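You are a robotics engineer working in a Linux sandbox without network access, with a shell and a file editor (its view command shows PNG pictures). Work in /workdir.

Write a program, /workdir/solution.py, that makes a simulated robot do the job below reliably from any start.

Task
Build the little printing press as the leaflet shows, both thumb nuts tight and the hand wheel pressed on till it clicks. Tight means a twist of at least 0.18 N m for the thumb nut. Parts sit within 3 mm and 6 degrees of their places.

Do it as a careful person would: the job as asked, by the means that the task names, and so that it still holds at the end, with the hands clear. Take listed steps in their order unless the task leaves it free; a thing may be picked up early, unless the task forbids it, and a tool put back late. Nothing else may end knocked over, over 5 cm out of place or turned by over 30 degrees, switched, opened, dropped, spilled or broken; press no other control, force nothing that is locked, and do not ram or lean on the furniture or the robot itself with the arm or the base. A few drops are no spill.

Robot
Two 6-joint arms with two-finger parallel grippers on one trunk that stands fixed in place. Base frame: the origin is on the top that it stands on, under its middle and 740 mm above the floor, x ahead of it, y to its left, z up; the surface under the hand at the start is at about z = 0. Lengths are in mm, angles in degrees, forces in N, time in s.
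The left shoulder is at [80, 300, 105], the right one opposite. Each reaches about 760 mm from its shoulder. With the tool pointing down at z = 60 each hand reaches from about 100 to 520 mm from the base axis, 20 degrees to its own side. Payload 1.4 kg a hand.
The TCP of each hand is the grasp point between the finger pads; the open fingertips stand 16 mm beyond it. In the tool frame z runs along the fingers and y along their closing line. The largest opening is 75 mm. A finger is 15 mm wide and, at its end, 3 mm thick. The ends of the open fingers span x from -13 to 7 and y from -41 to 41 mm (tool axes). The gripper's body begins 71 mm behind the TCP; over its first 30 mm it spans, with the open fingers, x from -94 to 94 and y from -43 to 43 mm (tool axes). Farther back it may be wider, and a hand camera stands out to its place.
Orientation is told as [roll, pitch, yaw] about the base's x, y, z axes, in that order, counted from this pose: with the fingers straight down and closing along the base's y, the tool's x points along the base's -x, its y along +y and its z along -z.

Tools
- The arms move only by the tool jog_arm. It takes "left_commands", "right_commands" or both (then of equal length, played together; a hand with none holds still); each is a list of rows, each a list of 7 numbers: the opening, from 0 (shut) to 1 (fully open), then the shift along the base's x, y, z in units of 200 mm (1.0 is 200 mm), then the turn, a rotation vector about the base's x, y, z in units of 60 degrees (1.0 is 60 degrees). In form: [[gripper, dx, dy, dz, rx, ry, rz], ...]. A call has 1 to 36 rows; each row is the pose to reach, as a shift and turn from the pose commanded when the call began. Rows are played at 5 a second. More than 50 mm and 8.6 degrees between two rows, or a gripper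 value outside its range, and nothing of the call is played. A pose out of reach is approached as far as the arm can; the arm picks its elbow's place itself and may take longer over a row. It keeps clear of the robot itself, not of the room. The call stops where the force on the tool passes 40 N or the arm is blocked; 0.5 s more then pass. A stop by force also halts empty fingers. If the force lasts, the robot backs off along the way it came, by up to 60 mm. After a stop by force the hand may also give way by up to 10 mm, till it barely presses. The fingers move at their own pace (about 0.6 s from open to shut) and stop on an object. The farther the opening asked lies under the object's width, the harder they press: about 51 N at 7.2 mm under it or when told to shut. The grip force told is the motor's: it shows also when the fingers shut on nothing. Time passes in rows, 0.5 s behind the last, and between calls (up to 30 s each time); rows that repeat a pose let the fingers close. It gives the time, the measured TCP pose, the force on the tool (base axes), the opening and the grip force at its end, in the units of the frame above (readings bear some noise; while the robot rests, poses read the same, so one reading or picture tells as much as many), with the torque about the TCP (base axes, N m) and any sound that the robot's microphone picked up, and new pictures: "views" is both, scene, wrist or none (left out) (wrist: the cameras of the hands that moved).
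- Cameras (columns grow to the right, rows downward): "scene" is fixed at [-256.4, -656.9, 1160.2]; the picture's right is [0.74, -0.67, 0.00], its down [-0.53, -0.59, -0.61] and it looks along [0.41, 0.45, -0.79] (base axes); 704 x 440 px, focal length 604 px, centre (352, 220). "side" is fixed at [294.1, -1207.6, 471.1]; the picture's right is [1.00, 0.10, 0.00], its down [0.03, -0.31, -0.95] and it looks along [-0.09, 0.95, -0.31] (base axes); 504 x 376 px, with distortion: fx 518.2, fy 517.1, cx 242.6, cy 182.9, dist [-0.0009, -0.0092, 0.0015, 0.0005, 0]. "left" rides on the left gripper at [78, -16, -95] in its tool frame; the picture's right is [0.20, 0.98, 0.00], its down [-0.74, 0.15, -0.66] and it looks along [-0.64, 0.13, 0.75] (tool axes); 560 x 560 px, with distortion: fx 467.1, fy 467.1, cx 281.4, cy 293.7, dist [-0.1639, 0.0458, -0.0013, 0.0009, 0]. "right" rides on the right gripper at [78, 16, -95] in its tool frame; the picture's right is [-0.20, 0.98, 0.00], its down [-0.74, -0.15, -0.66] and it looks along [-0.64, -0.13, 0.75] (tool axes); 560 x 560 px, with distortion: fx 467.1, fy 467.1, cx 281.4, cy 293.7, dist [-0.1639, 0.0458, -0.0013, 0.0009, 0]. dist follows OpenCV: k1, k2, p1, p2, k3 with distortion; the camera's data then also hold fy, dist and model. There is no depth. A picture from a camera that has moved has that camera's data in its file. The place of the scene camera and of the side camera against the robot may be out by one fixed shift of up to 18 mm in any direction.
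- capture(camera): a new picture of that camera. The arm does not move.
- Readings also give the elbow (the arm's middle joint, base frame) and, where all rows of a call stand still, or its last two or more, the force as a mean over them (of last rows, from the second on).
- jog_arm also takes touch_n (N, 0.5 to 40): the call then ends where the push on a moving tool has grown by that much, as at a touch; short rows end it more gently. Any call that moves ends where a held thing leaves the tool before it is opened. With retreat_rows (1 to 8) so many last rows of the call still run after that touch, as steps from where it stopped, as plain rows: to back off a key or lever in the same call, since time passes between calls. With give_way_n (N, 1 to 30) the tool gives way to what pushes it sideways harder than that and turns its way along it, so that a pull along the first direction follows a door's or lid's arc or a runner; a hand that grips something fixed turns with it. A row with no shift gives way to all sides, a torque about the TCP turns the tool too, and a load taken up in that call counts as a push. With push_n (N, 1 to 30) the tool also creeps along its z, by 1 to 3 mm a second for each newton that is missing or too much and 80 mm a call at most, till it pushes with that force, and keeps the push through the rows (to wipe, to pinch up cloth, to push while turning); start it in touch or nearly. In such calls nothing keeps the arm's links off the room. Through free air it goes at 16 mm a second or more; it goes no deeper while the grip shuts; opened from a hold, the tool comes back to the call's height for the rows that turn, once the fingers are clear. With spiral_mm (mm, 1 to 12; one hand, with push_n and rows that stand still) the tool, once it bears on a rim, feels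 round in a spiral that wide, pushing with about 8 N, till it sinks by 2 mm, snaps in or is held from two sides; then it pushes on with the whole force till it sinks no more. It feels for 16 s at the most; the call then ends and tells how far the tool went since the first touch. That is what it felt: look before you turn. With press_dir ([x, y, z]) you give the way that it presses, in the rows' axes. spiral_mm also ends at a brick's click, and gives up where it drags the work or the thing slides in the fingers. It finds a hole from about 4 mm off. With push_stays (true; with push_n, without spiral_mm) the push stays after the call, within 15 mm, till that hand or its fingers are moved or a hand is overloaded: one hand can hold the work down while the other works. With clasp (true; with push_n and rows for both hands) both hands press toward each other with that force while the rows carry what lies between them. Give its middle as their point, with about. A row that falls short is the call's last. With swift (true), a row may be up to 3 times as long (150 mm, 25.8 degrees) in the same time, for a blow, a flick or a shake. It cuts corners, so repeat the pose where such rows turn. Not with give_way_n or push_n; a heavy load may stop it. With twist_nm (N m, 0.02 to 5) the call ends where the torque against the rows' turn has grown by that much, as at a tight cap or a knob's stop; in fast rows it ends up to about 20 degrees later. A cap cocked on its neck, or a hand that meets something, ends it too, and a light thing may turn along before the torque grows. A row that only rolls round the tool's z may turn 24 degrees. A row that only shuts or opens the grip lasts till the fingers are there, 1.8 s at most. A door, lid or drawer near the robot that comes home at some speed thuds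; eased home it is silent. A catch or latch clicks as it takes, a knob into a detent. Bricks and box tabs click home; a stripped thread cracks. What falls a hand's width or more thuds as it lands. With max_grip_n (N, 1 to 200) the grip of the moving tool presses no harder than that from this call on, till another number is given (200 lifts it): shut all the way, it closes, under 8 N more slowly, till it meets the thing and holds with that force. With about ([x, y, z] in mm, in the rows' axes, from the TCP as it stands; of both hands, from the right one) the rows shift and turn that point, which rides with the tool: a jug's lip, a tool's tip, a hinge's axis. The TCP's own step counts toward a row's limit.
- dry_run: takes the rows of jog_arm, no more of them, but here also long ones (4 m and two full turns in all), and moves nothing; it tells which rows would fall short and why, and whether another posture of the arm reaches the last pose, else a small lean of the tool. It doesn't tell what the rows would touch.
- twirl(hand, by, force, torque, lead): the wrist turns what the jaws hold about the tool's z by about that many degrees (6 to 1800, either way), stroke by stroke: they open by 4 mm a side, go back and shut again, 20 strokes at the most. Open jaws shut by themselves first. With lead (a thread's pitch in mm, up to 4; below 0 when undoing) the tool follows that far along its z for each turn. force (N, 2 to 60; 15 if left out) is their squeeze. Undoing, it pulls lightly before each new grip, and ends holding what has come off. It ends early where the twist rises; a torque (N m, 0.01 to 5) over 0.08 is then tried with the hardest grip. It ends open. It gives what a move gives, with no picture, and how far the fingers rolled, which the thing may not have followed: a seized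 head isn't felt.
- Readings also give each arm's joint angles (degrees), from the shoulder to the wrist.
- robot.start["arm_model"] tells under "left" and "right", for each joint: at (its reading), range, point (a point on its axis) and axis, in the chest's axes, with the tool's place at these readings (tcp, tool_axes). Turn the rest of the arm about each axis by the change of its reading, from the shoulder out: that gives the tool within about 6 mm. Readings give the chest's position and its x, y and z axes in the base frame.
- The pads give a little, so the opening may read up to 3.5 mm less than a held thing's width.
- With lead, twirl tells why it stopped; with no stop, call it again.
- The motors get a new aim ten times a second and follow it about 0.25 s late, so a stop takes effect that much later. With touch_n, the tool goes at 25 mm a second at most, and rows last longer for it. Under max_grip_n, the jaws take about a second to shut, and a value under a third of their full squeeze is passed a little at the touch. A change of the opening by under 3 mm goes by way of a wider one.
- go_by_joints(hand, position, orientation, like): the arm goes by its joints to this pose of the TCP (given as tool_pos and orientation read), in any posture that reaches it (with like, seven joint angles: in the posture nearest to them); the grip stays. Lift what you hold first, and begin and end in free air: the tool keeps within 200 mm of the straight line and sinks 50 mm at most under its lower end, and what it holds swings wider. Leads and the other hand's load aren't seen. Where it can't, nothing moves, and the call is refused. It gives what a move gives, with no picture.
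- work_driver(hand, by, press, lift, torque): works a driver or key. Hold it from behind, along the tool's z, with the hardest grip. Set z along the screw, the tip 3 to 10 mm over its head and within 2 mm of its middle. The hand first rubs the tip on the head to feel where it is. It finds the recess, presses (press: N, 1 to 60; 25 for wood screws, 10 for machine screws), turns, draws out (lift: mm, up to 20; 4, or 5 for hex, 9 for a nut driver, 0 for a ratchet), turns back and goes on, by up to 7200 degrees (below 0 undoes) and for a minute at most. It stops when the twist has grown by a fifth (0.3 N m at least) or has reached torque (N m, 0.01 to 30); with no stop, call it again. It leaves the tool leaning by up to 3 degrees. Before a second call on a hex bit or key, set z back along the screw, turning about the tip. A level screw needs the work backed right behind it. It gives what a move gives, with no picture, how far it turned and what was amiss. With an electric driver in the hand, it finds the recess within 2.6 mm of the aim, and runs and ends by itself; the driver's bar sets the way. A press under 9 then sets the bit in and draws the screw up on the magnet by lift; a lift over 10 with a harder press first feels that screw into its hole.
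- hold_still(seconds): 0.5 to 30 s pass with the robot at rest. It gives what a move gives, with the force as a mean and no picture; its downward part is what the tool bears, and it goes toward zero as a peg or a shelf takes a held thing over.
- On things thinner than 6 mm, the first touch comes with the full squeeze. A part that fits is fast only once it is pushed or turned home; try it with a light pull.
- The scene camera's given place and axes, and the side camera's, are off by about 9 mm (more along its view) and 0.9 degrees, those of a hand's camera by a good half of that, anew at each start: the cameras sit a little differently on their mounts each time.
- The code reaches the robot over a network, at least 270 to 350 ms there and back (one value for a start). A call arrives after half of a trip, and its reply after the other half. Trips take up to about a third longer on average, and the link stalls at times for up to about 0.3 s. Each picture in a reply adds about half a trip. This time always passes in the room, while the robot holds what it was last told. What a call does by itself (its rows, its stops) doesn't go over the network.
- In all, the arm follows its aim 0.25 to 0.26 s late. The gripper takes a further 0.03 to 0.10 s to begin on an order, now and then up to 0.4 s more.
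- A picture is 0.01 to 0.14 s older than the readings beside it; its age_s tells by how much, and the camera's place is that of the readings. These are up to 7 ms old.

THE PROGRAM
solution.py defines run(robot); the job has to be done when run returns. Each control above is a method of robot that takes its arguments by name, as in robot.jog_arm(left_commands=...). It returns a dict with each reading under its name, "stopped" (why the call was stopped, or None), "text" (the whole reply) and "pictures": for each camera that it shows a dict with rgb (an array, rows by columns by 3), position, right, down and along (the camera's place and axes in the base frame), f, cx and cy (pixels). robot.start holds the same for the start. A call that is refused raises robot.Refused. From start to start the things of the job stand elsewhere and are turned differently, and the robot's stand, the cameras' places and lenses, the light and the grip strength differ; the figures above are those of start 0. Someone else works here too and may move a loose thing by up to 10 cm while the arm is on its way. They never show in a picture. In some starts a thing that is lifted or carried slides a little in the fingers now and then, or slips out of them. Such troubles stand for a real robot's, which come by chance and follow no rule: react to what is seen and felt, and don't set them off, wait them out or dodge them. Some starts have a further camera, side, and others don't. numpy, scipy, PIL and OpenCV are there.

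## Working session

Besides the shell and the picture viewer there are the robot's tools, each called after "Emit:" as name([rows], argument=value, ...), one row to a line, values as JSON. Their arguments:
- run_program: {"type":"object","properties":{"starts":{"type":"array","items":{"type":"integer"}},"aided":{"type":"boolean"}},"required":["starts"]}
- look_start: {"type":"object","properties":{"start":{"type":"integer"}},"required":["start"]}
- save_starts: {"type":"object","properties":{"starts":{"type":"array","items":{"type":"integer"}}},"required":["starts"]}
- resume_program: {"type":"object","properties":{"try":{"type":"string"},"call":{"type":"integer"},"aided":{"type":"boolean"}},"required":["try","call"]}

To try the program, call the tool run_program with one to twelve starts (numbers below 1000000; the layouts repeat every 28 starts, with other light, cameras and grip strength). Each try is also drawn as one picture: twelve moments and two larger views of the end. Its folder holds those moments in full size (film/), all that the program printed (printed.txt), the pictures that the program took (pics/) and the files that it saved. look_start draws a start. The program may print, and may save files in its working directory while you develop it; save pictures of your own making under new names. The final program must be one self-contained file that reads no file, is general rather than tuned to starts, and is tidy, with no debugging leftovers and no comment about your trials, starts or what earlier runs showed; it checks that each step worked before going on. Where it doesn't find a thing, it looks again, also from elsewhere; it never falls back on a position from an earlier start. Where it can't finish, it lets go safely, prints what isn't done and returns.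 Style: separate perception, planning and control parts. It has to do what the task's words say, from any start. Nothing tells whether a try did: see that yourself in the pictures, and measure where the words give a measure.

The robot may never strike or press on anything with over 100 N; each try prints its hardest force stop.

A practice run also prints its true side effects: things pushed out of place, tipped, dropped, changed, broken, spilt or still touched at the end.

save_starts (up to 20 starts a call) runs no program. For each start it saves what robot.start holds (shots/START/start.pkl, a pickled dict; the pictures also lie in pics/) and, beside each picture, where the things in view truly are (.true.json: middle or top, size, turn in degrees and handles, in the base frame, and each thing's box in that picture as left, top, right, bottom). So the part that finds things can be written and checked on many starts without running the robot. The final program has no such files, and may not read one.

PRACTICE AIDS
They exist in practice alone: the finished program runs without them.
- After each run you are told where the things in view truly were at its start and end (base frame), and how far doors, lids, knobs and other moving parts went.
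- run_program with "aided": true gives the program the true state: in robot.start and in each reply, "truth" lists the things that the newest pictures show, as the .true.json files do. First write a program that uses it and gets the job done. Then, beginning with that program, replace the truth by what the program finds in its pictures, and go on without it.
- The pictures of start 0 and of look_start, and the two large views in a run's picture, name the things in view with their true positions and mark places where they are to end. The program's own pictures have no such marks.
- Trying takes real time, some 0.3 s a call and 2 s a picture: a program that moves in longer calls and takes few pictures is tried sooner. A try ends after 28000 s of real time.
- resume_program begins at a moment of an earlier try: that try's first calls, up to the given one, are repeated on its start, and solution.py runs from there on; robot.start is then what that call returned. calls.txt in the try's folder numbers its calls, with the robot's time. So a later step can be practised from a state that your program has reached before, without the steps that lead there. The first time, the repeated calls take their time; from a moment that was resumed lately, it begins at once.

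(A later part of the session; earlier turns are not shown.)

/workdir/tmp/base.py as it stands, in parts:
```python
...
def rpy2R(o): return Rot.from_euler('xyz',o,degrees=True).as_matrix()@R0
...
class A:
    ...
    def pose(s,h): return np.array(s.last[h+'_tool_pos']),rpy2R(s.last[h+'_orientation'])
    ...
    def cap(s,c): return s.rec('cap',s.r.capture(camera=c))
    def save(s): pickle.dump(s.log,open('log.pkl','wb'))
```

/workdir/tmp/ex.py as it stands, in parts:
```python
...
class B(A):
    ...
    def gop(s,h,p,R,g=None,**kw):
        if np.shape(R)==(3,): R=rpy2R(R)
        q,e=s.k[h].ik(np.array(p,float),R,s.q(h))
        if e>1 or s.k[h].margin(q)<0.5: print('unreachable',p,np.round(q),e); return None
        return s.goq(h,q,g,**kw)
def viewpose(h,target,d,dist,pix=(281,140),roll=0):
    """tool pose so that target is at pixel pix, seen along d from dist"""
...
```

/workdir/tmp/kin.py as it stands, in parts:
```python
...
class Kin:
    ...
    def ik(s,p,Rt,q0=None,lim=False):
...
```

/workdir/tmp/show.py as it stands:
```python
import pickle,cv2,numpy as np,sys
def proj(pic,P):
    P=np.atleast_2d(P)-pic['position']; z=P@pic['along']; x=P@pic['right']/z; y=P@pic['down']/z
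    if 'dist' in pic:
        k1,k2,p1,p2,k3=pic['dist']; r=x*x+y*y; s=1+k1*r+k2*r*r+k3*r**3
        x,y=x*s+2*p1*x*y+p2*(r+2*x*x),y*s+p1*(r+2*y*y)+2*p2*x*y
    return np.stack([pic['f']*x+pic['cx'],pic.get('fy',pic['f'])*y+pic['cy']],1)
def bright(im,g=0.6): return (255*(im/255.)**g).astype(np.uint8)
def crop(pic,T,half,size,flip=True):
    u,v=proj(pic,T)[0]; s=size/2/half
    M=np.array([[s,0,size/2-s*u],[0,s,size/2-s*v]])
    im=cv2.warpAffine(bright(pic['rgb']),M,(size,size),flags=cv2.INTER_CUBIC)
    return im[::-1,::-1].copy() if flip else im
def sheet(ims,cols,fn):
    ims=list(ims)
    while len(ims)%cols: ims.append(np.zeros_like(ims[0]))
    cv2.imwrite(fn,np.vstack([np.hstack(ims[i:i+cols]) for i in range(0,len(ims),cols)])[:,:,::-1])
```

Emit:
run_program(starts=[13], aided=true)

```text
start 13: the program ran to its end; ended at 207 s after 118 calls; force stops 0; side effects: none; picture: runs/007_start13/film.png
truly, at the start (base frame, mm): press frame middle [189.0, 179.0, 73.0], turned 76.0 degrees; brass lower bearing middle [187.0, 368.0, 18.0], turned -26.0 degrees; white upper bearing middle [482.0, 223.0, 26.0], turned -168.0 degrees; brass lower bearing middle [374.0, 120.0, 18.0], turned -127.0 degrees; white upper bearing middle [197.0, -41.0, 26.0], turned 75.0 degrees; steel roller middle [262.0, 374.0, 22.0], turned -179.0 degrees; black rubber roller middle [268.0, -36.0, 22.0], turned -179.0 degrees; press bed middle [283.0, 566.0, 24.0], turned -50.0 degrees; red felt pad middle [409.0, 431.0, 16.0], turned -89.0 degrees; teal top bridge middle [448.0, -158.0, 18.0], turned -89.0 degrees; thumb nut middle [320.0, -97.0, 14.0], turned 12.0 degrees; thumb nut middle [326.0, 216.0, 14.0], turned -144.0 degrees; red hand wheel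 middle [324.0, -207.0, 33.0], turned 1.0 degrees; grey work board middle [453.0, 177.0, 7.0], turned -89.0 degrees; leaflet middle [611.0, 179.0, 139.0], turned -89.0 degrees; yellow t-shirt middle [351.0, -589.0, 33.0]
truly, at the end (base frame, mm): press frame middle [189.0, 179.0, 73.0], turned 76.0 degrees; brass lower bearing middle [187.0, 368.0, 18.0], turned -26.0 degrees; white upper bearing middle [482.0, 223.0, 26.0], turned -168.0 degrees; brass lower bearing middle [300.0, 147.0, 18.0], turned -125.0 degrees; white upper bearing middle [197.0, -41.0, 26.0], turned 75.0 degrees; steel roller middle [262.0, 374.0, 22.0], turned -179.0 degrees; black rubber roller middle [268.0, -36.0, 22.0], turned -179.0 degrees; press bed middle [283.0, 566.0, 24.0], turned -50.0 degrees; red felt pad middle [409.0, 431.0, 16.0], turned -89.0 degrees; teal top bridge middle [448.0, -158.0, 18.0], turned -89.0 degrees; thumb nut middle [320.0, -97.0, 14.0], turned 12.0 degrees; thumb nut middle [326.0, 216.0, 14.0], turned -144.0 degrees; red hand wheel middle [324.0, -207.0, 33.0], turned 1.0 degrees; grey work board middle [453.0, 177.0, 7.0], turned -89.0 degrees; leaflet middle [611.0, 179.0, 139.0], turned -89.0 degrees
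  -51.9] got [294.5, -142.5, 83.0] [-6.7, -30.9, -51.9] [43.1, 10.4, 0.0, 103.5, 76.7, 119.8, 99.6] None []
right want [ 258.6 -182.1   81.5] [ -7.1 -31.   -6.9] got [258.7, -181.1, 81.5] [-6.8, -31.1, -7.1] [43.2, -17.2, 0.0, 130.2, 51.4, 118.1, 48.3] None []
right want [266.  -61.6 327.3] [ 34.8 -27.  -13.7] got [267.1, -63.2, 326.8] [35.0, -27.2, -14.1] [42.9, -10.4, 0.0, 75.5, 71.6, 90.2, 48.3] None []
right want [ 381.7 -351.5  336.5] [-41.  -14.2  72.4] got [380.4, -351.0, 335.7] [-40.8, -14.3, 72.1] [-1.7, -10.2, 0.0, 75.3, 72.1, 90.2, -68.6] None []
right want [ 288.2 -267.    81.5] [ -7.1 -31.   73.1] got [288.7, -268.1, 82.2] [-6.9, -30.7, 73.0] [-1.9, -21.0, 0.0, 132.5, 52.3, 62.7, -69.0] None []
right want [ 331.  -235.6  112.9] [  0.7   3.2 116.2] got [329.7, -235.4, 111.9] [0.6, 3.0, 115.8] [24.4, 0.4, 0.0, 107.7, 72.4, 93.0, -91.4] None []
right want [ 308.8 -232.2  112.9] [ 0.7  3.2 71.2] got [308.1, -232.4, 112.3] [0.3, 3.1, 71.5] [23.8, 4.7, 0.0, 103.2, 74.4, 92.0, -47.6] None []
right want [ 296.1 -216.5  112.9] [ 0.7  3.2 31.2] got [295.9, -216.7, 111.7] [0.6, 2.9, 31.7] [21.2, 7.5, 0.0, 100.2, 75.3, 90.0, -10.4] None []
right want [ 296.5 -196.4  112.9] [ 0.7  3.2 -8.8] got [295.8, -196.4, 112.9] [0.5, 3.2, -8.3] [18.2, 7.6, 0.0, 99.8, 75.2, 88.2, 26.5] None []
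right want [ 312.1 -180.1  112.9] [  0.7   3.2 -53.8] got [311.5, -181.1, 111.9] [0.5, 3.0, -53.3] [15.1, 4.6, 0.0, 103.4, 72.6, 87.0, 68.4] None []
right want [ 361.1 -176.4  336.2] [ 40.9 -14.5 -58.8] got [361.5, -176.9, 335.0] [40.9, -14.3, -58.7] [14.8, -10.1, 0.0, 75.4, 71.8, 89.6, 68.3] None []
right want [270.4 -59.2 331.3] [ 38.3 -21.3 -23.1] got [269.6, -58.9, 329.4] [38.3, -21.0, -23.2] [42.2, -10.3, 0.0, 75.7, 71.7, 89.9, 58.1] None []
right want [347.5 -99.9  58.8] [ -6.5 -28.7 -16.5] got [346.1, -98.4, 61.3] [-5.9, -28.6, -16.7] [42.3, 13.8, 0.0, 104.0, 52.0, 117.5, 58.0] None []
right want [ 369.8 -186.3   71.8] [ -9.7 -39.3  35.3] got [369.4, -187.3, 71.4] [-10.0, -39.1, 35.3] [22.2, -11.2, 0.0, 133.7, 17.4, 91.6, -10.1] None []
right want [ 406.3 -230.    71.8] [ -9.8 -39.3  75.3] got [404.8, -230.7, 70.8] [-9.7, -39.0, 75.1] [1.9, 2.0, 0.0, 119.1, 34.8, 57.0, -62.6] None []
right want [ 443.4 -165.4   89. ] [ 1.   4.6 71.9] got [442.6, -166.7, 90.0] [1.1, 4.6, 72.2] [24.9, 42.5, 0.0, 55.3, 86.1, 92.6, -47.2] None []
right want [ 440.6 -153.4   89. ] [  1.    4.6 -18.1] got [439.7, -152.8, 88.4] [0.8, 4.5, -17.9] [16.4, 44.6, 0.0, 52.0, 86.7, 86.8, 34.2] None []
```

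```bash
cd /workdir; head -4 runs/007_start13/printed.txt | cut -c1-600; grep DRY runs/007_start13/printed.txt | head -5| cut -c1-300; python3 -c "
import sys; sys.path.insert(0,'tmp')
from show import *
L=pickle.load(open('runs/007_start13/log.pkl','rb'))
print([(i,)+t for i,(t,r) in enumerate(L) if t!='go'])
def tr(r,n,near):
    c=[t['centre'] for t in r['truth'] if t['name']==n]
    return min(c,key=lambda x:np.linalg.norm(np.array(x)-near))
sheet([crop(r['pictures']['left'],tr(r,'brass lower bearing',np.array([330,130,18])),75,370) for t,r in L if t[0]=='brass2']+[crop(r['pictures']['left'],[187,368,18],75,370) for t,r in L if t[0]=='brass']+[crop(r['pictures']['left'],[326,216,14],75,370) for t,r in L if t[0]=='nut']+[crop(r['pictures']['right'],[197,-41,26],90,370) for t,r in L if t[0]=='white'],4,'tmp/a.png')
"
```

```text
{'stopped': None, 'text': 'every row is in reach', 'every row is in reach': '', 'truth': [{'name': 'press frame', 'centre': [189.0, 179.0, 73.0], 'size': [140.0, 130.0, 134.0], 'yaw': 76.0, 'tilt': 0, 'foot_top_z': [6.0, 140.0]}, {'name': 'brass lower bearing', 'centre': [187.0, 368.0, 18.0], 'size': [19.0, 28.0, 23.0], 'yaw': -26.0, 'tilt': 0, 'foot_top_z': [6.0, 29.0]}, {'name': 'white upper bearing', 'centre': [482.0, 223.0, 26.0], 'size': [19.0, 28.0, 40.0], 'yaw': -168.0, 'tilt': 0, 'foot_top_z': [6.0, 46.0]}, {'name': 'brass lower bearing', 'centre': [374.0, 120.0, 18.0], 'size': [19.0, 
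left hand would fall short: row 2 (row 2: joint 4 at its end (1 is at the shoulder); short by 177.0 mm and 0.0 degrees; no clear posture reaches the last pose from here)
left want [330. 300. 220.] [ -0. -25.  -0.] got [329.8, 299.2, 219.4] [0.0, -24.8, 0.0] [0.2, -10.0, 0.0, 92.6, 72.6, 90.0, 0.1] None []
right want [ 300. -330.  220.] [ -0. -25.  -0.] got [300.9, -330.9, 220.5] [-0.3, -25.2, 0.1] [-8.1, -15.8, 0.0, 96.7, 74.1, 86.9, -7.4] None []
[(4, 'brass', 'left', 55, -70), (5, 'brass2', 'left', 35, -50), (8, 'brass2', 'left', 60, 50), (9, 'brass2', 'left', 60, 0), (10, 'brass2', 'left', 60, -50), (11, 'steel', 'left', 40, -70), (14, 'steel', 'left', 70, 70), (15, 'steel', 'left', 70, 0), (16, 'steel', 'left', 70, -70), (19, 'pad', 'left', 20, 30), (20, 'pad', 'left', 60, 30), (21, 'pad', 'left', 60, -50), (22, 'bed', 'left', 25, -60), (23, 'bed', 'left', 25, 0), (24, 'bed', 'left', 25, 60), (25, 'bed', 'left', 65, 60), (26, 'bed', 'left', 65, 0), (27, 'bed', 'left', 65, -60), (29, 'white', 'right', 30, -20), (30, 'white', 'right', 50, 70), (31, 'white', 'right', 50, 30), (32, 'white', 'right', 50, -20), (33, 'white', 'right', 75, -70), (34, 'black', 'right', 35, 0), (35, 'black', 'right', 35, 50), (36, 'black', 'right', 70, 50), (37, 'black', 'right', 70, 0), (38, 'black', 'right', 70, -60), (41, 'wheel', 'right', 25, -85), (42, 'wheel', 'right', 25, -40), (45, 'wheel', 'right', 25, 40), (46, 'wheel', 'right', 60, 85), (47, 'wheel', 'right', 60, 40), (48, 'wheel', 'right', 60, 0), (49, 'wheel', 'right', 60, -40), (50, 'wheel', 'right', 60, -85), (53, 'bridge', 'right', 20, -50), (54, 'bridge', 'right', 20, 0), (55, 'bridge', 'right', 20, 40), (56, 'bridge', 'right', 65, 40), (57, 'bridge', 'right', 65, -50)]
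```

View /workdir/tmp/a.png

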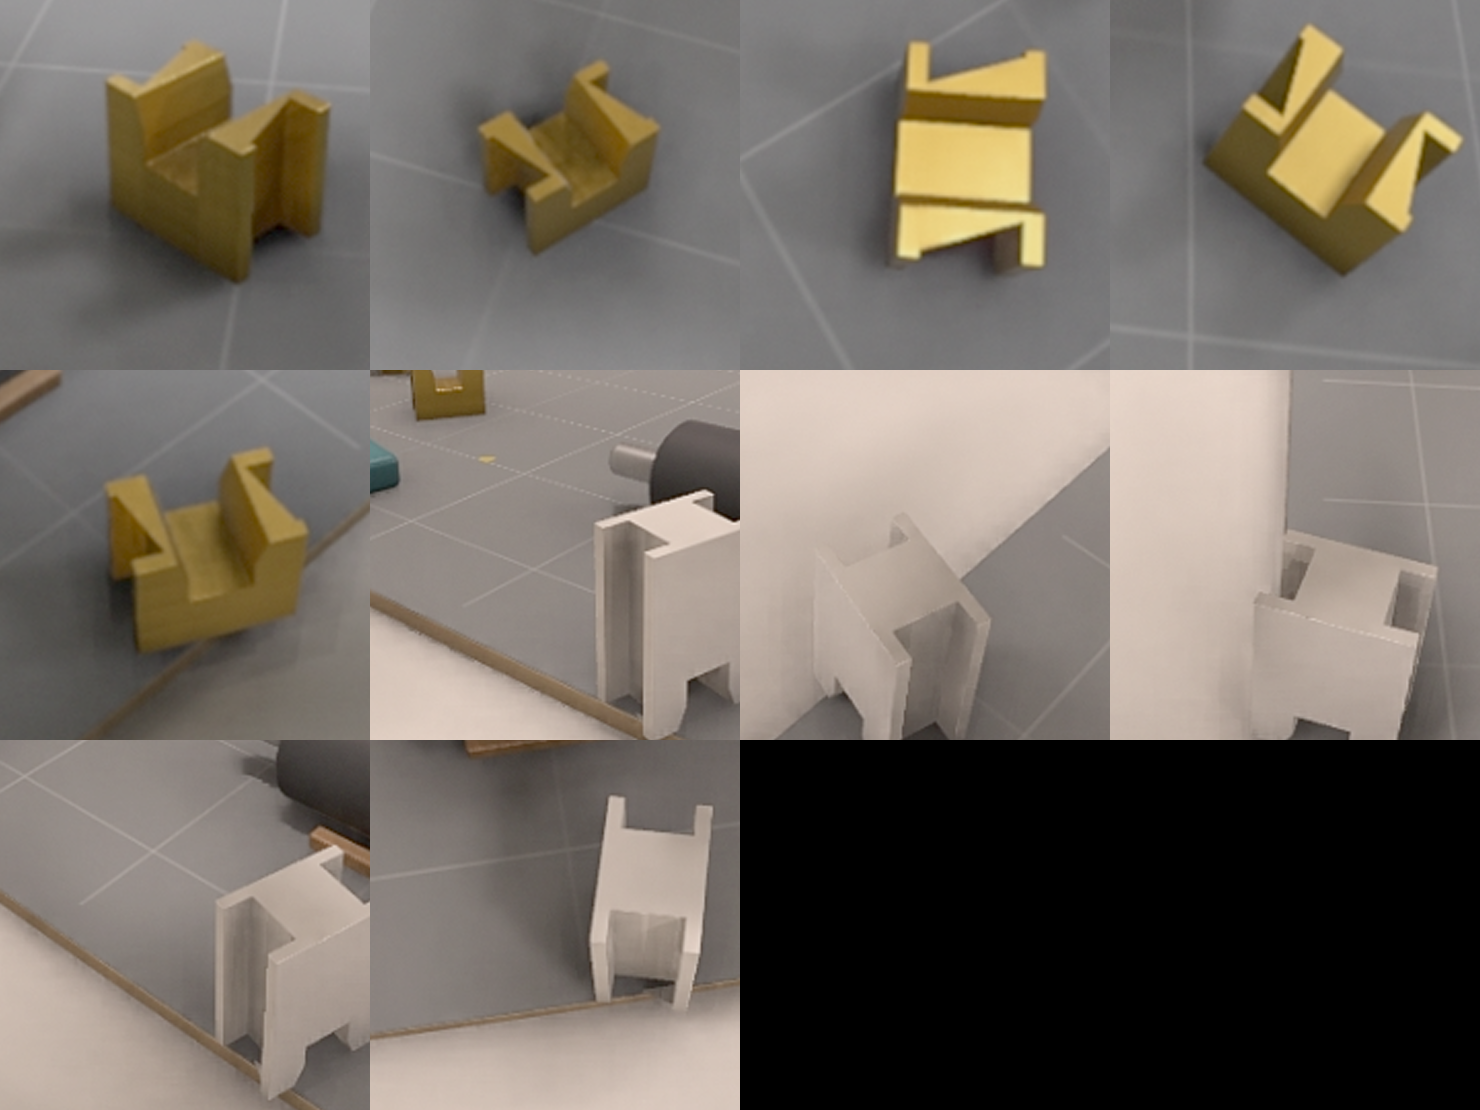

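```bash
cd /workdir; python3 -c "
import sys; sys.path.insert(0,'tmp')
from show import *
L=pickle.load(open('runs/007_start13/log.pkl','rb'))
def c(i,T,half,size=490):
    r=L[i][1]; p=list(r['pictures'].values())[0]; return crop(p,T,half,size)
W=[324,-207,33];
sheet([c(i,W,140) for i in (41,42,45,46,48,50)]+[c(i,[268,-36,22],210) for i in (35,37)]+[c(15,[262,374,22],210)],3,'tmp/a.png')
sheet([c(i,[283,566,24],240) for i in (22,23,24,26)]+[c(i,[409,431,16],200) for i in (19,21)]+[c(i,[448,-158,18],200) for i in (53,54,56)],3,'tmp/b.png')
"
```

```text
(no output)
```

View /workdir/tmp/a.png

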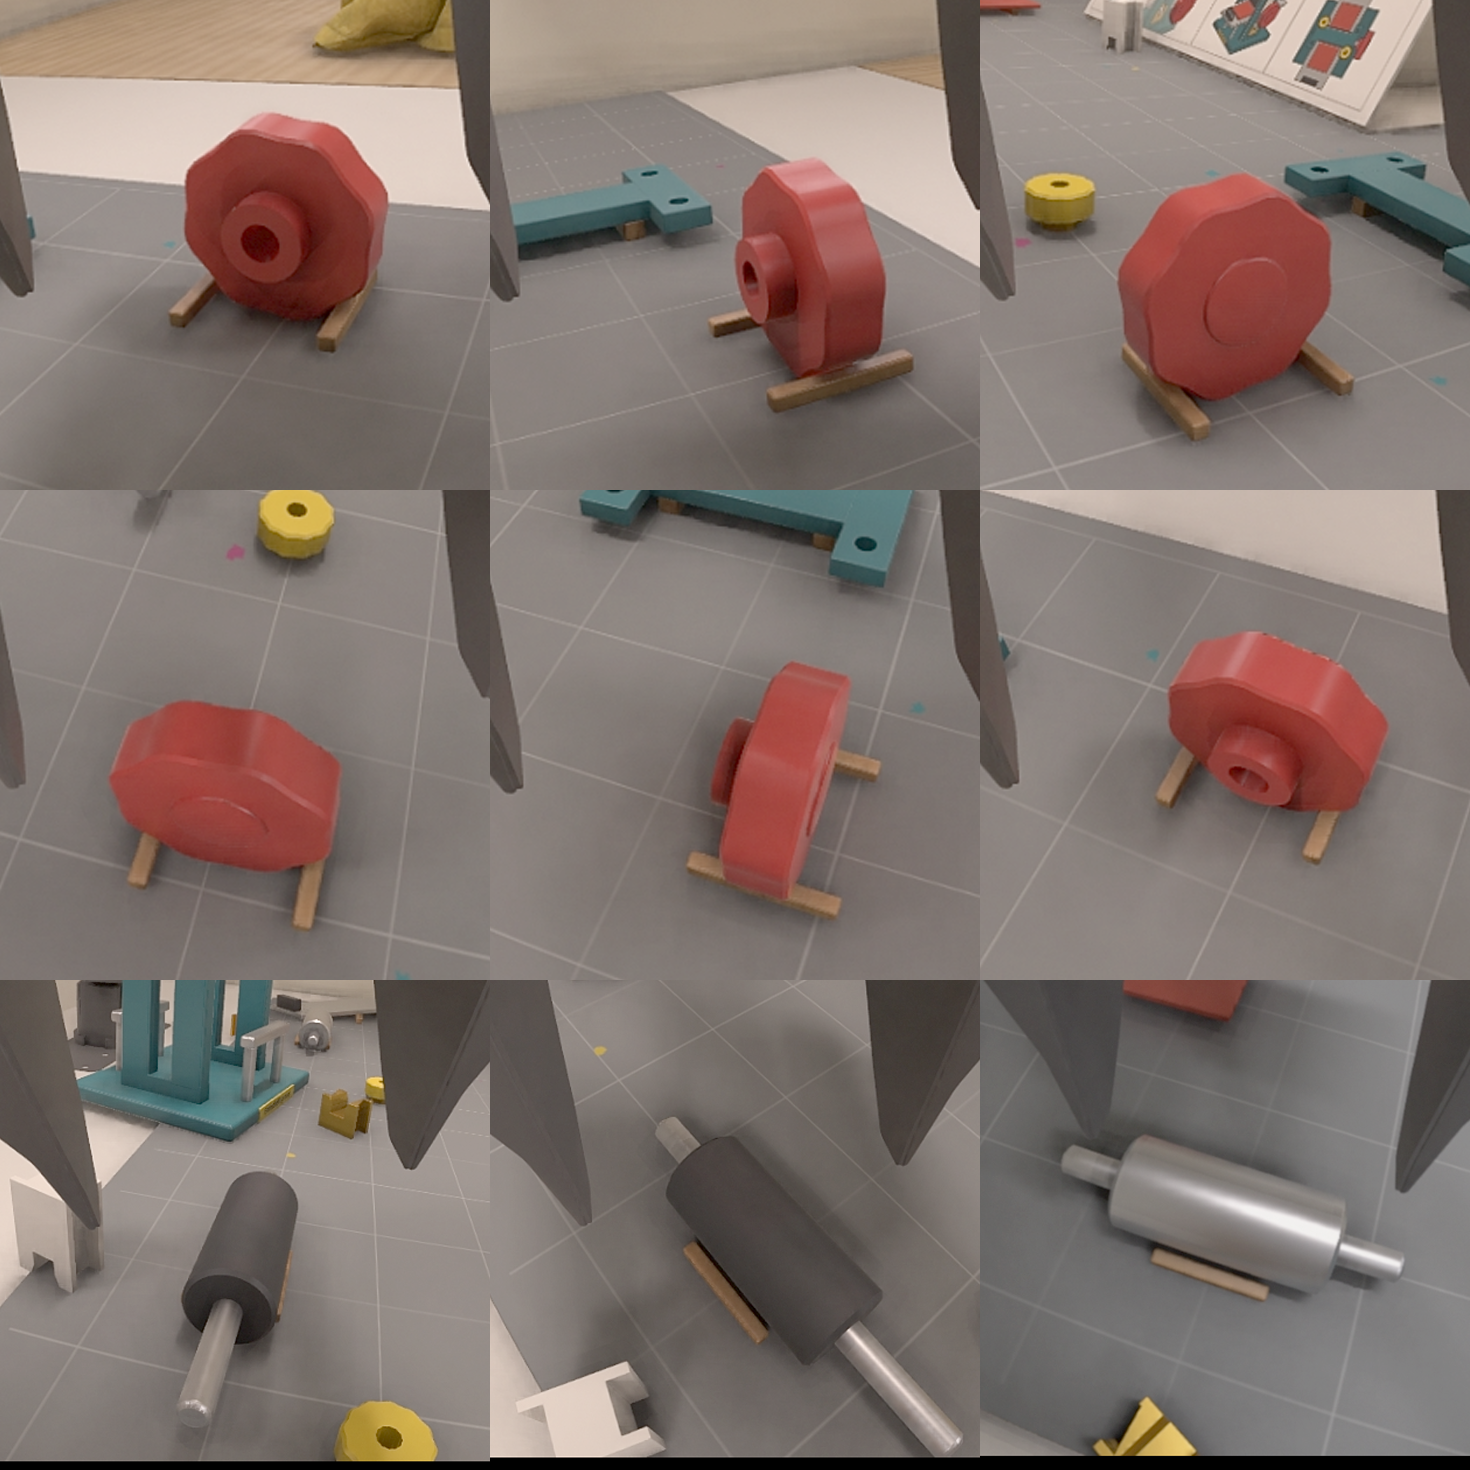

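View /workdir/tmp/b.png

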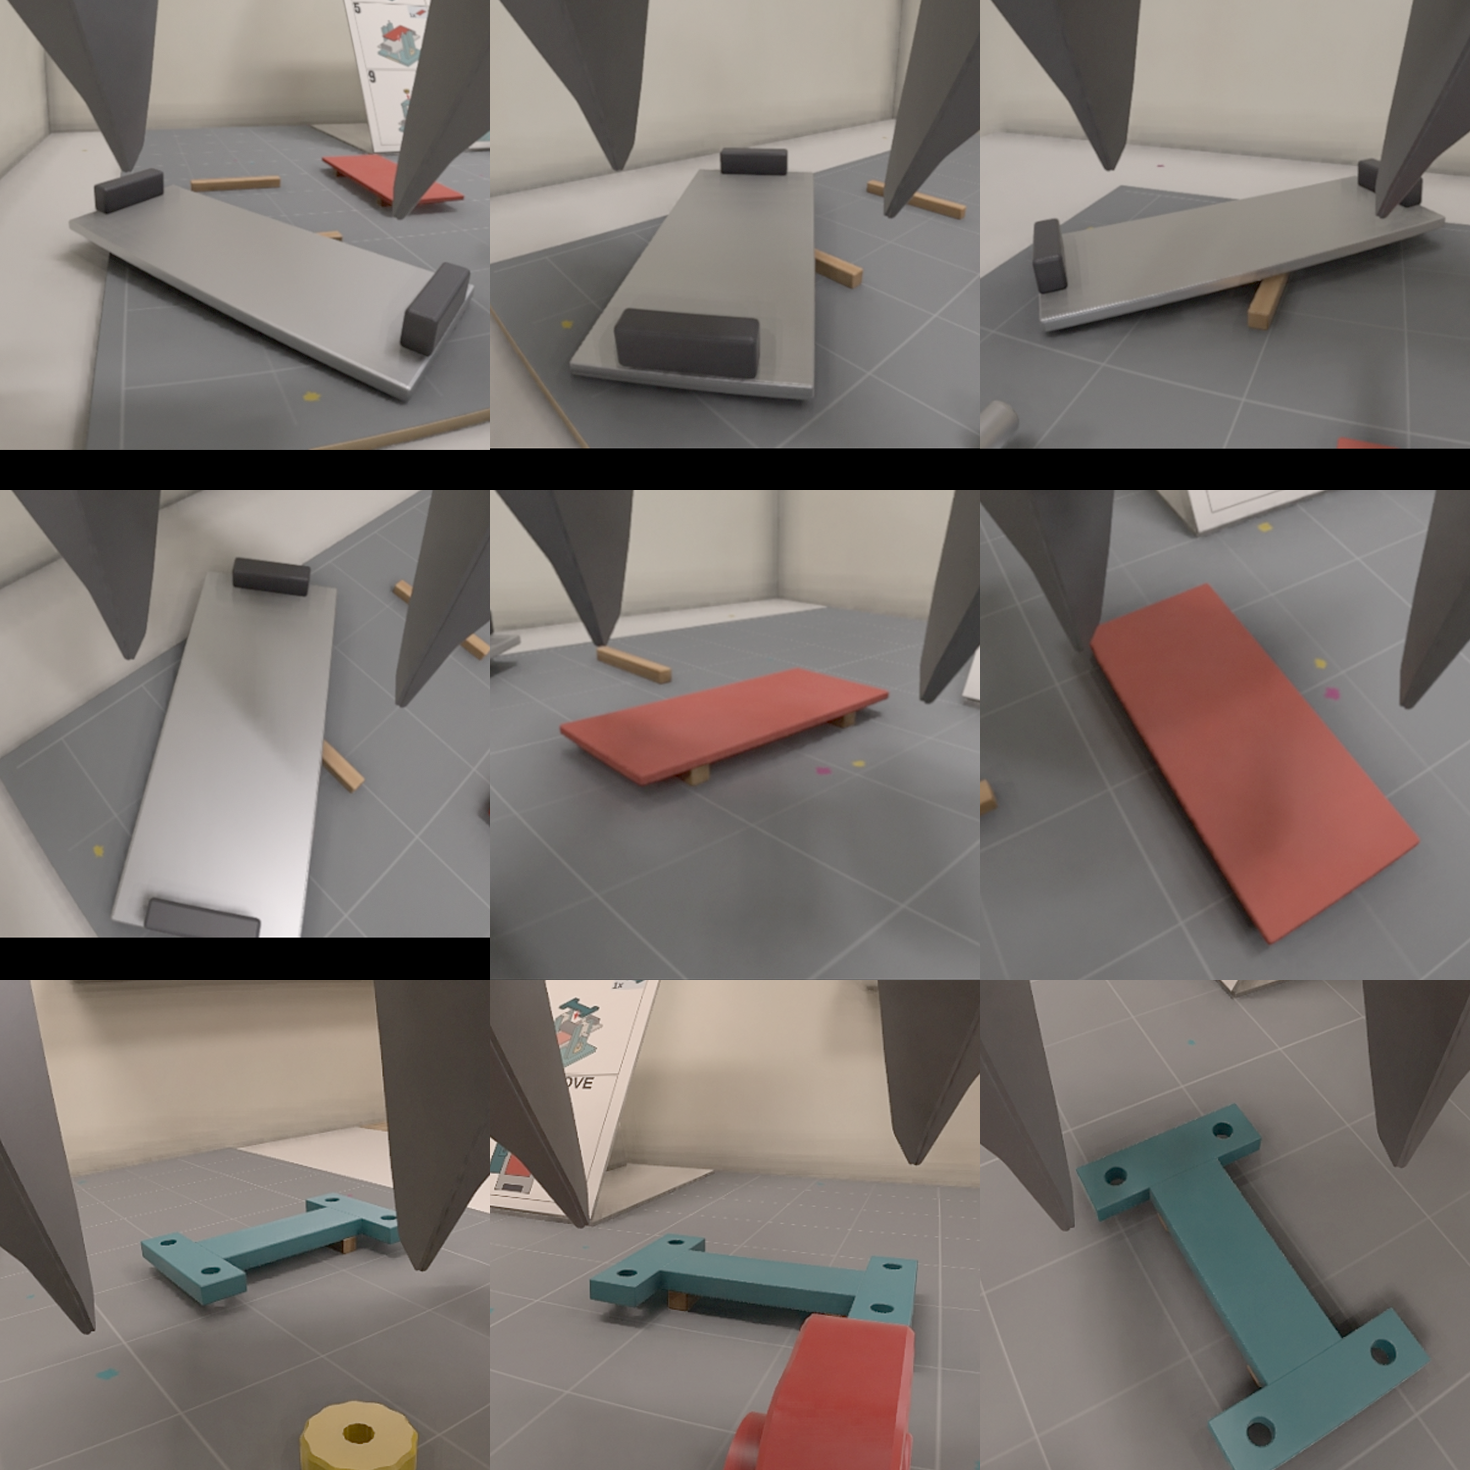

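```bash
cd /workdir
cat > solution.py <<'E'
import sys; sys.path.insert(0,'/workdir/tmp')
from ex import *
def run(robot):
    a=B(robot); tr=robot.start['truth']
    a.gop('left',[330,300,220],[0,-25,0])
    a.gop('right',[300,-330,220],[0,-25,0])
    # left hand held up, tool horizontal pointing +x; right camera looks along +y
    p,R=viewpose('right',[400,210,330],[0.0,1,0.0],330,(281,200))
    a.gop('right',p,R)
    for g in (1,0.27):
      for roll in (0,-90,90):
        Rl=rpy2R([0,-90,0])@Rot.from_euler('z',roll,degrees=True).as_matrix()
        a.gop('left',[470,210,330],Rl,g=g)
        a.gop('left',[470,210,330],Rl,g=g)
        r=a.cap('right'); r['left']=a.pose('left'); a.log[-1]=(('hand',g,roll),r)
    a.save()
E
```

```text
(no output)
```

Emit:
run_program(starts=[1], aided=true)

```text
start 1: the program ran to its end; ended at 47 s after 34 calls; force stops 0; side effects: none; picture: runs/008_start1/film.png
truly, at the start (base frame, mm): press frame middle [211.0, 137.0, 73.0], turned 179.0 degrees; brass lower bearing middle [334.0, 54.0, 18.0], turned 138.0 degrees; white upper bearing middle [224.0, -132.0, 26.0], turned -158.0 degrees; brass lower bearing middle [483.0, 34.0, 18.0], turned -68.0 degrees; white upper bearing middle [550.0, -228.0, 26.0], turned 146.0 degrees; steel roller middle [266.0, 316.0, 22.0], turned -179.0 degrees; black rubber roller middle [277.0, -94.0, 22.0], turned -179.0 degrees; press bed middle [355.0, 529.0, 23.0], turned -143.0 degrees; red felt pad middle [413.0, 374.0, 16.0], turned -89.0 degrees; teal top bridge middle [458.0, -215.0, 18.0], turned -89.0 degrees; thumb nut middle [401.0, 157.0, 14.0], turned -176.0 degrees; thumb nut middle [500.0, -13.0, 14.0], turned 94.0 degrees; red hand wheel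 middle [335.0, -264.0, 33.0], turned 1.0 degrees; grey work board middle [459.0, 121.0, 7.0], turned -89.0 degrees; yellow t-shirt middle [351.0, -539.0, 33.0]; leaflet middle [618.0, 125.0, 139.0], turned -89.0 degrees
truly, at the end (base frame, mm): press frame middle [211.0, 137.0, 73.0], turned 179.0 degrees; brass lower bearing middle [334.0, 54.0, 18.0], turned 138.0 degrees; white upper bearing middle [224.0, -132.0, 26.0], turned -158.0 degrees; brass lower bearing middle [483.0, 34.0, 18.0], turned -68.0 degrees; white upper bearing middle [550.0, -228.0, 26.0], turned 146.0 degrees; steel roller middle [266.0, 316.0, 22.0], turned -179.0 degrees; black rubber roller middle [277.0, -94.0, 22.0], turned -179.0 degrees; press bed middle [355.0, 529.0, 23.0], turned -143.0 degrees; red felt pad middle [413.0, 374.0, 16.0], turned -89.0 degrees; teal top bridge middle [458.0, -215.0, 18.0], turned -89.0 degrees; thumb nut middle [401.0, 157.0, 14.0], turned -176.0 degrees; thumb nut middle [500.0, -13.0, 14.0], turned 94.0 degrees; red hand wheel middle [335.0, -264.0, 33.0], turned 1.0 degrees; yellow t-shirt middle [351.0, -539.0, 33.0]; leaflet middle [618.0, 125.0, 139.0], turned -89.0 degrees; grey work board middle [459.0, 121.0, 7.0], turned -89.0 degrees
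left want [330. 300. 220.] [ -0. -25.  -0.] got [330.6, 300.9, 220.1] [-0.2, -25.0, 0.3] [-0.3, -10.0, 0.0, 92.5, 72.6, 89.7, 0.0] None []
right want [ 300. -330.  220.] [ -0. -25.  -0.] got [299.6, -329.6, 219.2] [-0.3, -25.0, 0.2] [-7.8, -16.0, 0.0, 97.1, 74.0, 86.9, -7.2] None []
unreachable [399.72079419   1.97060484 352.09284043] [ 28.  41.   4.  95.  40. -54.] 9.203103113333004
left want [470. 210. 330.] [ 175.5  -90.  -175.5] got [470.6, 210.2, 329.4] [-29.0, -89.8, 28.6] [19.9, -18.9, 0.0, 118.3, -9.2, 109.4, 0.2] None []
left want [470. 210. 330.] [-50.4 -90.   50.4] got [470.6, 210.2, 329.4] [-27.9, -89.8, 27.4] [19.9, -18.9, 0.0, 118.3, -9.2, 109.4, 0.2] None []
left want [470. 210. 330.] [-90.  -0.  90.] got [470.6, 209.9, 329.4] [-89.9, -0.3, 90.4] [11.0, -21.5, 0.0, 130.0, -18.4, 101.4, 89.7] None []
left want [470. 210. 330.] [-90.  -0.  90.] got [470.6, 210.0, 329.3] [-89.9, -0.3, 90.4] [11.0, -21.5, 0.0, 130.0, -18.4, 101.4, 89.7] None []
left want [470. 210. 330.] [ 90.   0. -90.] got [468.8, 210.2, 327.8] [89.9, -0.4, -90.3] [28.7, -14.9, 0.0, 125.8, -20.7, 118.4, -89.6] None []
left want [470. 210. 330.] [ 90.  -0. -90.] got [468.8, 210.2, 327.9] [89.9, -0.4, -90.3] [28.7, -14.9, 0.0, 125.8, -20.7, 118.4, -89.6] None []
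left want [470. 210. 330.] [  2.4 -90.   -2.4] got [470.8, 209.5, 327.3] [50.1, -89.5, -50.1] [20.3, -18.7, 0.0, 118.5, -9.4, 110.3, -0.3] None []
left want [470. 210. 330.] [ 124.7  -90.  -124.7] got [470.8, 209.6, 327.4] [50.4, -89.5, -50.4] [20.3, -18.7, 0.0, 118.5, -9.4, 110.3, -0.3] None []
left want [470. 210. 330.] [-90.  -0.  90.] got [470.0, 209.5, 329.6] [-89.9, -0.4, 90.4] [11.1, -21.7, 0.0, 130.0, -18.2, 101.5, 89.6] None []
left want [470. 210. 330.] [-90.  -0.  90.] got [470.0, 209.5, 329.6] [-89.9, -0.4, 90.4] [11.1, -21.7, 0.0, 130.0, -18.2, 101.4, 89.6] None []
left want [470. 210. 330.] [ 90.   0. -90.] got [469.8, 210.0, 329.4] [89.9, -0.2, -90.3] [28.7, -14.7, 0.0, 125.4, -20.6, 118.4, -89.7] None []
left want [470. 210. 330.] [ 90.  -0. -90.] got [469.8, 209.9, 329.5] [89.9, -0.2, -90.3] [28.7, -14.7, 0.0, 125.4, -20.6, 118.4, -89.7] None []
```

```bash
cd /workdir; cat > solution.py <<'E'
import sys; sys.path.insert(0,'/workdir/tmp')
from ex import *
def run(robot):
    a=B(robot); tr=robot.start['truth']
    a.gop('left',[330,300,220],[0,-25,0])
    a.gop('right',[300,-330,220],[0,-25,0])
    p,R=viewpose('right',[345,130,330],[0.0,1,0.0],330,(281,220))
    if not a.gop('right',p,R): return
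    for g in (1,0.27):
      for roll in (0,-90,90):
        Rl=rpy2R([0,-90,0])@Rot.from_euler('z',roll,degrees=True).as_matrix()
        a.gop('left',[420,130,330],Rl,g=g)
        r=a.cap('right'); r['left']=a.pose('left'); a.log[-1]=(('hand',g,roll),r)
    a.save()
E
python3 -c "
import sys; sys.path.insert(0,'tmp')
from ex import *
st=pickle.load(open('shots/1/start.pkl','rb'))
p,R=viewpose('right',[345,130,330],[0.0,1,0.0],330,(281,220)); print(p,Kin(st,'right').ik(p,R))"
```

```text
[344.71934345 -77.21802408 347.01492345] (array([ 20.7770103 ,  12.13777731,  48.25697578,  90.15565949,
        37.5814608 , -66.25081904]), np.float64(0.0022482115984634567))
```

Emit:
run_program(starts=[1], aided=true)

```text
start 1: the program ran to its end; ended at 5 s after 4 calls; force stops 0; side effects: none; picture: runs/009_start1/film.png
truly, at the start (base frame, mm): press frame middle [211.0, 137.0, 73.0], turned 179.0 degrees; brass lower bearing middle [334.0, 54.0, 18.0], turned 138.0 degrees; white upper bearing middle [224.0, -132.0, 26.0], turned -158.0 degrees; brass lower bearing middle [483.0, 34.0, 18.0], turned -68.0 degrees; white upper bearing middle [550.0, -228.0, 26.0], turned 146.0 degrees; steel roller middle [266.0, 316.0, 22.0], turned -179.0 degrees; black rubber roller middle [277.0, -94.0, 22.0], turned -179.0 degrees; press bed middle [355.0, 529.0, 23.0], turned -143.0 degrees; red felt pad middle [413.0, 374.0, 16.0], turned -89.0 degrees; teal top bridge middle [458.0, -215.0, 18.0], turned -89.0 degrees; thumb nut middle [401.0, 157.0, 14.0], turned -176.0 degrees; thumb nut middle [500.0, -13.0, 14.0], turned 94.0 degrees; red hand wheel middle [335.0, -264.0, 33.0], turned 1.0 degrees; grey work board middle [459.0, 121.0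, 7.0], turned -89.0 degrees; yellow t-shirt middle [351.0, -539.0, 33.0]; leaflet middle [618.0, 125.0, 139.0], turned -89.0 degrees
truly, at the end (base frame, mm): press frame middle [211.0, 137.0, 73.0], turned 179.0 degrees; brass lower bearing middle [334.0, 54.0, 18.0], turned 138.0 degrees; white upper bearing middle [224.0, -132.0, 26.0], turned -158.0 degrees; brass lower bearing middle [483.0, 34.0, 18.0], turned -68.0 degrees; white upper bearing middle [550.0, -228.0, 26.0], turned 146.0 degrees; steel roller middle [266.0, 316.0, 22.0], turned -179.0 degrees; black rubber roller middle [277.0, -94.0, 22.0], turned -179.0 degrees; press bed middle [355.0, 529.0, 23.0], turned -143.0 degrees; red felt pad middle [413.0, 374.0, 16.0], turned -89.0 degrees; teal top bridge middle [458.0, -215.0, 18.0], turned -89.0 degrees; thumb nut middle [401.0, 157.0, 14.0], turned -176.0 degrees; thumb nut middle [500.0, -13.0, 14.0], turned 94.0 degrees; red hand wheel middle [335.0, -264.0, 33.0], turned 1.0 degrees; yellow t-shirt middle [351.0, -539.0, 33.0]; grey work board middle [459.0, 121.0, 7.0], turned -89.0 degrees; leaflet middle [618.0, 125.0, 139.0], turned -89.0 degrees
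left want [330. 300. 220.] [ -0. -25.  -0.] got [330.6, 300.9, 220.1] [-0.2, -25.0, 0.3] [-0.3, -10.0, 0.0, 92.5, 72.6, 89.7, 0.0] None []
right want [ 300. -330.  220.] [ -0. -25.  -0.] got [299.6, -329.6, 219.2] [-0.3, -25.0, 0.2] [-7.8, -16.0, 0.0, 97.1, 74.0, 86.9, -7.2] None []
unreachable [344.71934345 -77.21802408 347.01492345] [ 21.  12.  48.  90.  38. -66.] 0.034948120725647985
```

```bash
cd /workdir; sed -i 's/\[345,130,330\],\[0.0,1,0.0\],330/[345,130,270],[0.0,1,0.0],330/; s/\[420,130,330\]/[420,130,270]/' solution.py
python3 -c "
import sys; sys.path.insert(0,'tmp')
from ex import *
st=pickle.load(open('shots/1/start.pkl','rb'))
p,R=viewpose('right',[345,130,270],[0.0,1,0.0],330,(281,220)); print(p,Kin(st,'right').ik(p,R))
for roll in (0,-90,90): print(Kin(st,'left').ik(np.array([420,130,270]),rpy2R([0,-90,0])@Rot.from_euler('z',roll,degrees=True).as_matrix()))"
```

```text
[344.71934345 -77.21802408 287.01492345] (array([ 20.77711437,   2.32792206,  76.20467478,  72.01584979,
        37.58078225, -66.24964394]), np.float64(0.018224939838849975))
(array([ 4.12382438e+01, -1.87816071e+01,  1.31869989e+02, -2.30910091e+01,
        1.31241294e+02,  2.80171118e-03]), np.float64(0.000694401270132271))
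(array([ 32.99875192, -22.86582192, 144.6710554 , -31.81081314,
       123.00434631,  89.99898348]), np.float64(0.04051197247931437))
(array([ 47.8061907 ,  -8.36698414, 134.53819351, -36.1718756 ,
       137.81061458, -89.99552923]), np.float64(0.00011859662764490698))
```

Emit:
run_program(starts=[23], aided=true)

```text
start 23: the program ran to its end; ended at 40 s after 24 calls; force stops 0; side effects: none; picture: runs/010_start23/film.png
truly, at the start (base frame, mm): press frame middle [413.0, 69.0, 73.0], turned 16.0 degrees; brass lower bearing middle [411.0, 258.0, 18.0], turned 153.0 degrees; white upper bearing middle [210.0, -155.0, 26.0], turned -144.0 degrees; brass lower bearing middle [266.0, 261.0, 18.0], turned 74.0 degrees; white upper bearing middle [327.0, 208.0, 26.0], turned 23.0 degrees; steel roller middle [285.0, 348.0, 22.0], turned 180.0 degrees; black rubber roller middle [285.0, -62.0, 22.0], turned 180.0 degrees; press bed middle [266.0, 496.0, 21.0], turned -95.0 degrees; red felt pad middle [433.0, 403.0, 16.0], turned -90.0 degrees; teal top bridge middle [463.0, -187.0, 18.0], turned -90.0 degrees; thumb nut middle [167.0, 130.0, 8.0], turned -62.0 degrees; thumb nut middle [341.0, -123.0, 14.0], turned 129.0 degrees; red hand wheel middle [339.0, -233.0, 33.0], turned 0.0 degrees; grey work board middle [473.0, 148.0, 7.0], turned -90.0 degrees; leaflet middle [632.0, 148.0, 139.0], turned -90.0 degrees; yellow t-shirt middle [351.0, -589.0, 33.0]
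truly, at the end (base frame, mm): press frame middle [413.0, 69.0, 73.0], turned 16.0 degrees; brass lower bearing middle [411.0, 258.0, 18.0], turned 153.0 degrees; white upper bearing middle [210.0, -155.0, 26.0], turned -144.0 degrees; brass lower bearing middle [266.0, 261.0, 18.0], turned 74.0 degrees; white upper bearing middle [327.0, 208.0, 26.0], turned 23.0 degrees; steel roller middle [285.0, 348.0, 22.0], turned 180.0 degrees; black rubber roller middle [285.0, -62.0, 22.0], turned 180.0 degrees; press bed middle [266.0, 496.0, 21.0], turned -95.0 degrees; red felt pad middle [433.0, 403.0, 16.0], turned -90.0 degrees; teal top bridge middle [463.0, -187.0, 18.0], turned -90.0 degrees; thumb nut middle [167.0, 130.0, 8.0], turned -62.0 degrees; thumb nut middle [341.0, -123.0, 14.0], turned 129.0 degrees; red hand wheel middle [339.0, -233.0, 33.0], turned 0.0 degrees; grey work board middle [473.0, 148.0, 7.0], turned -90.0 degrees; leaflet middle [632.0, 148.0, 139.0], turned -90.0 degrees
left want [330. 300. 220.] [ -0. -25.  -0.] got [329.5, 300.6, 219.6] [0.0, -24.9, 0.2] [-0.1, -10.3, 0.0, 92.9, 72.5, 90.0, 0.1] None []
right want [ 300. -330.  220.] [ -0. -25.  -0.] got [301.6, -332.0, 220.0] [-0.2, -25.3, -0.2] [-8.5, -15.7, 0.0, 96.8, 73.8, 86.7, -7.5] None []
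right want [344.7 -77.2 287. ] [-17.9 -56.1 111.4] got [343.3, -80.6, 285.2] [-16.6, -55.9, 109.8] [20.4, 2.2, 0.0, 76.4, 72.8, 37.7, -66.4] None []
left want [420. 130. 270.] [ 150.  -90. -150.] got [420.4, 129.3, 268.6] [68.1, -89.9, -68.2] [41.3, -18.7, 0.0, 132.1, -23.3, 131.1, -0.1] None []
left want [420. 130. 270.] [-90.  -0.  90.] got [420.7, 129.3, 269.3] [-89.7, -0.3, 90.3] [33.4, -22.6, 0.0, 144.4, -31.5, 123.7, 89.8] None []
left want [420. 130. 270.] [ 90.   0. -90.] got [420.0, 130.1, 268.0] [89.9, 0.1, -90.3] [47.8, -8.4, 0.0, 135.0, -36.5, 137.5, -90.1] None []
left want [420. 130. 270.] [  2.2 -90.   -2.2] got [419.1, 129.6, 266.9] [50.1, -89.5, -49.9] [41.6, -18.6, 0.0, 132.2, -23.0, 131.7, -0.1] None []
left want [420. 130. 270.] [-90.  -0.  90.] got [420.6, 129.4, 270.0] [-89.6, -0.6, 90.2] [33.2, -22.8, 0.0, 144.0, -30.7, 123.5, 89.7] None []
left want [420. 130. 270.] [ 90.  -0. -90.] got [419.6, 131.2, 269.1] [90.1, -0.1, -90.0] [47.8, -8.5, 0.0, 135.0, -36.7, 137.7, -90.1] None []
```

```bash
cd /workdir; cat > tmp/hand.py <<'E'
import sys; sys.path.insert(0,'tmp')
from show import *
L=pickle.load(open('runs/010_start23/log.pkl','rb'))
ims=[]
for t,r in L:
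    if t[0]!='hand': continue
    pic=r['pictures']['right']; p,R=r['left']
    im=cv2.resize(bright(pic['rgb'],0.5),None,fx=2,fy=2,interpolation=cv2.INTER_CUBIC)
    ax=0 if t[2]==0 else 1
    for z in range(-160,21,20):
        for x in range(-100,101,20):
            P=np.zeros(3);P[2]=z;P[ax]=x
            u=proj(pic,p+R@P)[0]*2+.5
            cv2.circle(im,(int(u[0]),int(u[1])),4 if x==0 and z==0 else 2,(255,0,0) if x==0 or z==0 else (0,255,0),-1)
    ims.append(im[::-1,::-1][330:1000,230:970])
sheet([ims[0],ims[1],ims[2],ims[4]],2,'tmp/a.png')
E
python3 tmp/hand.py
```

```text
(no output)
```

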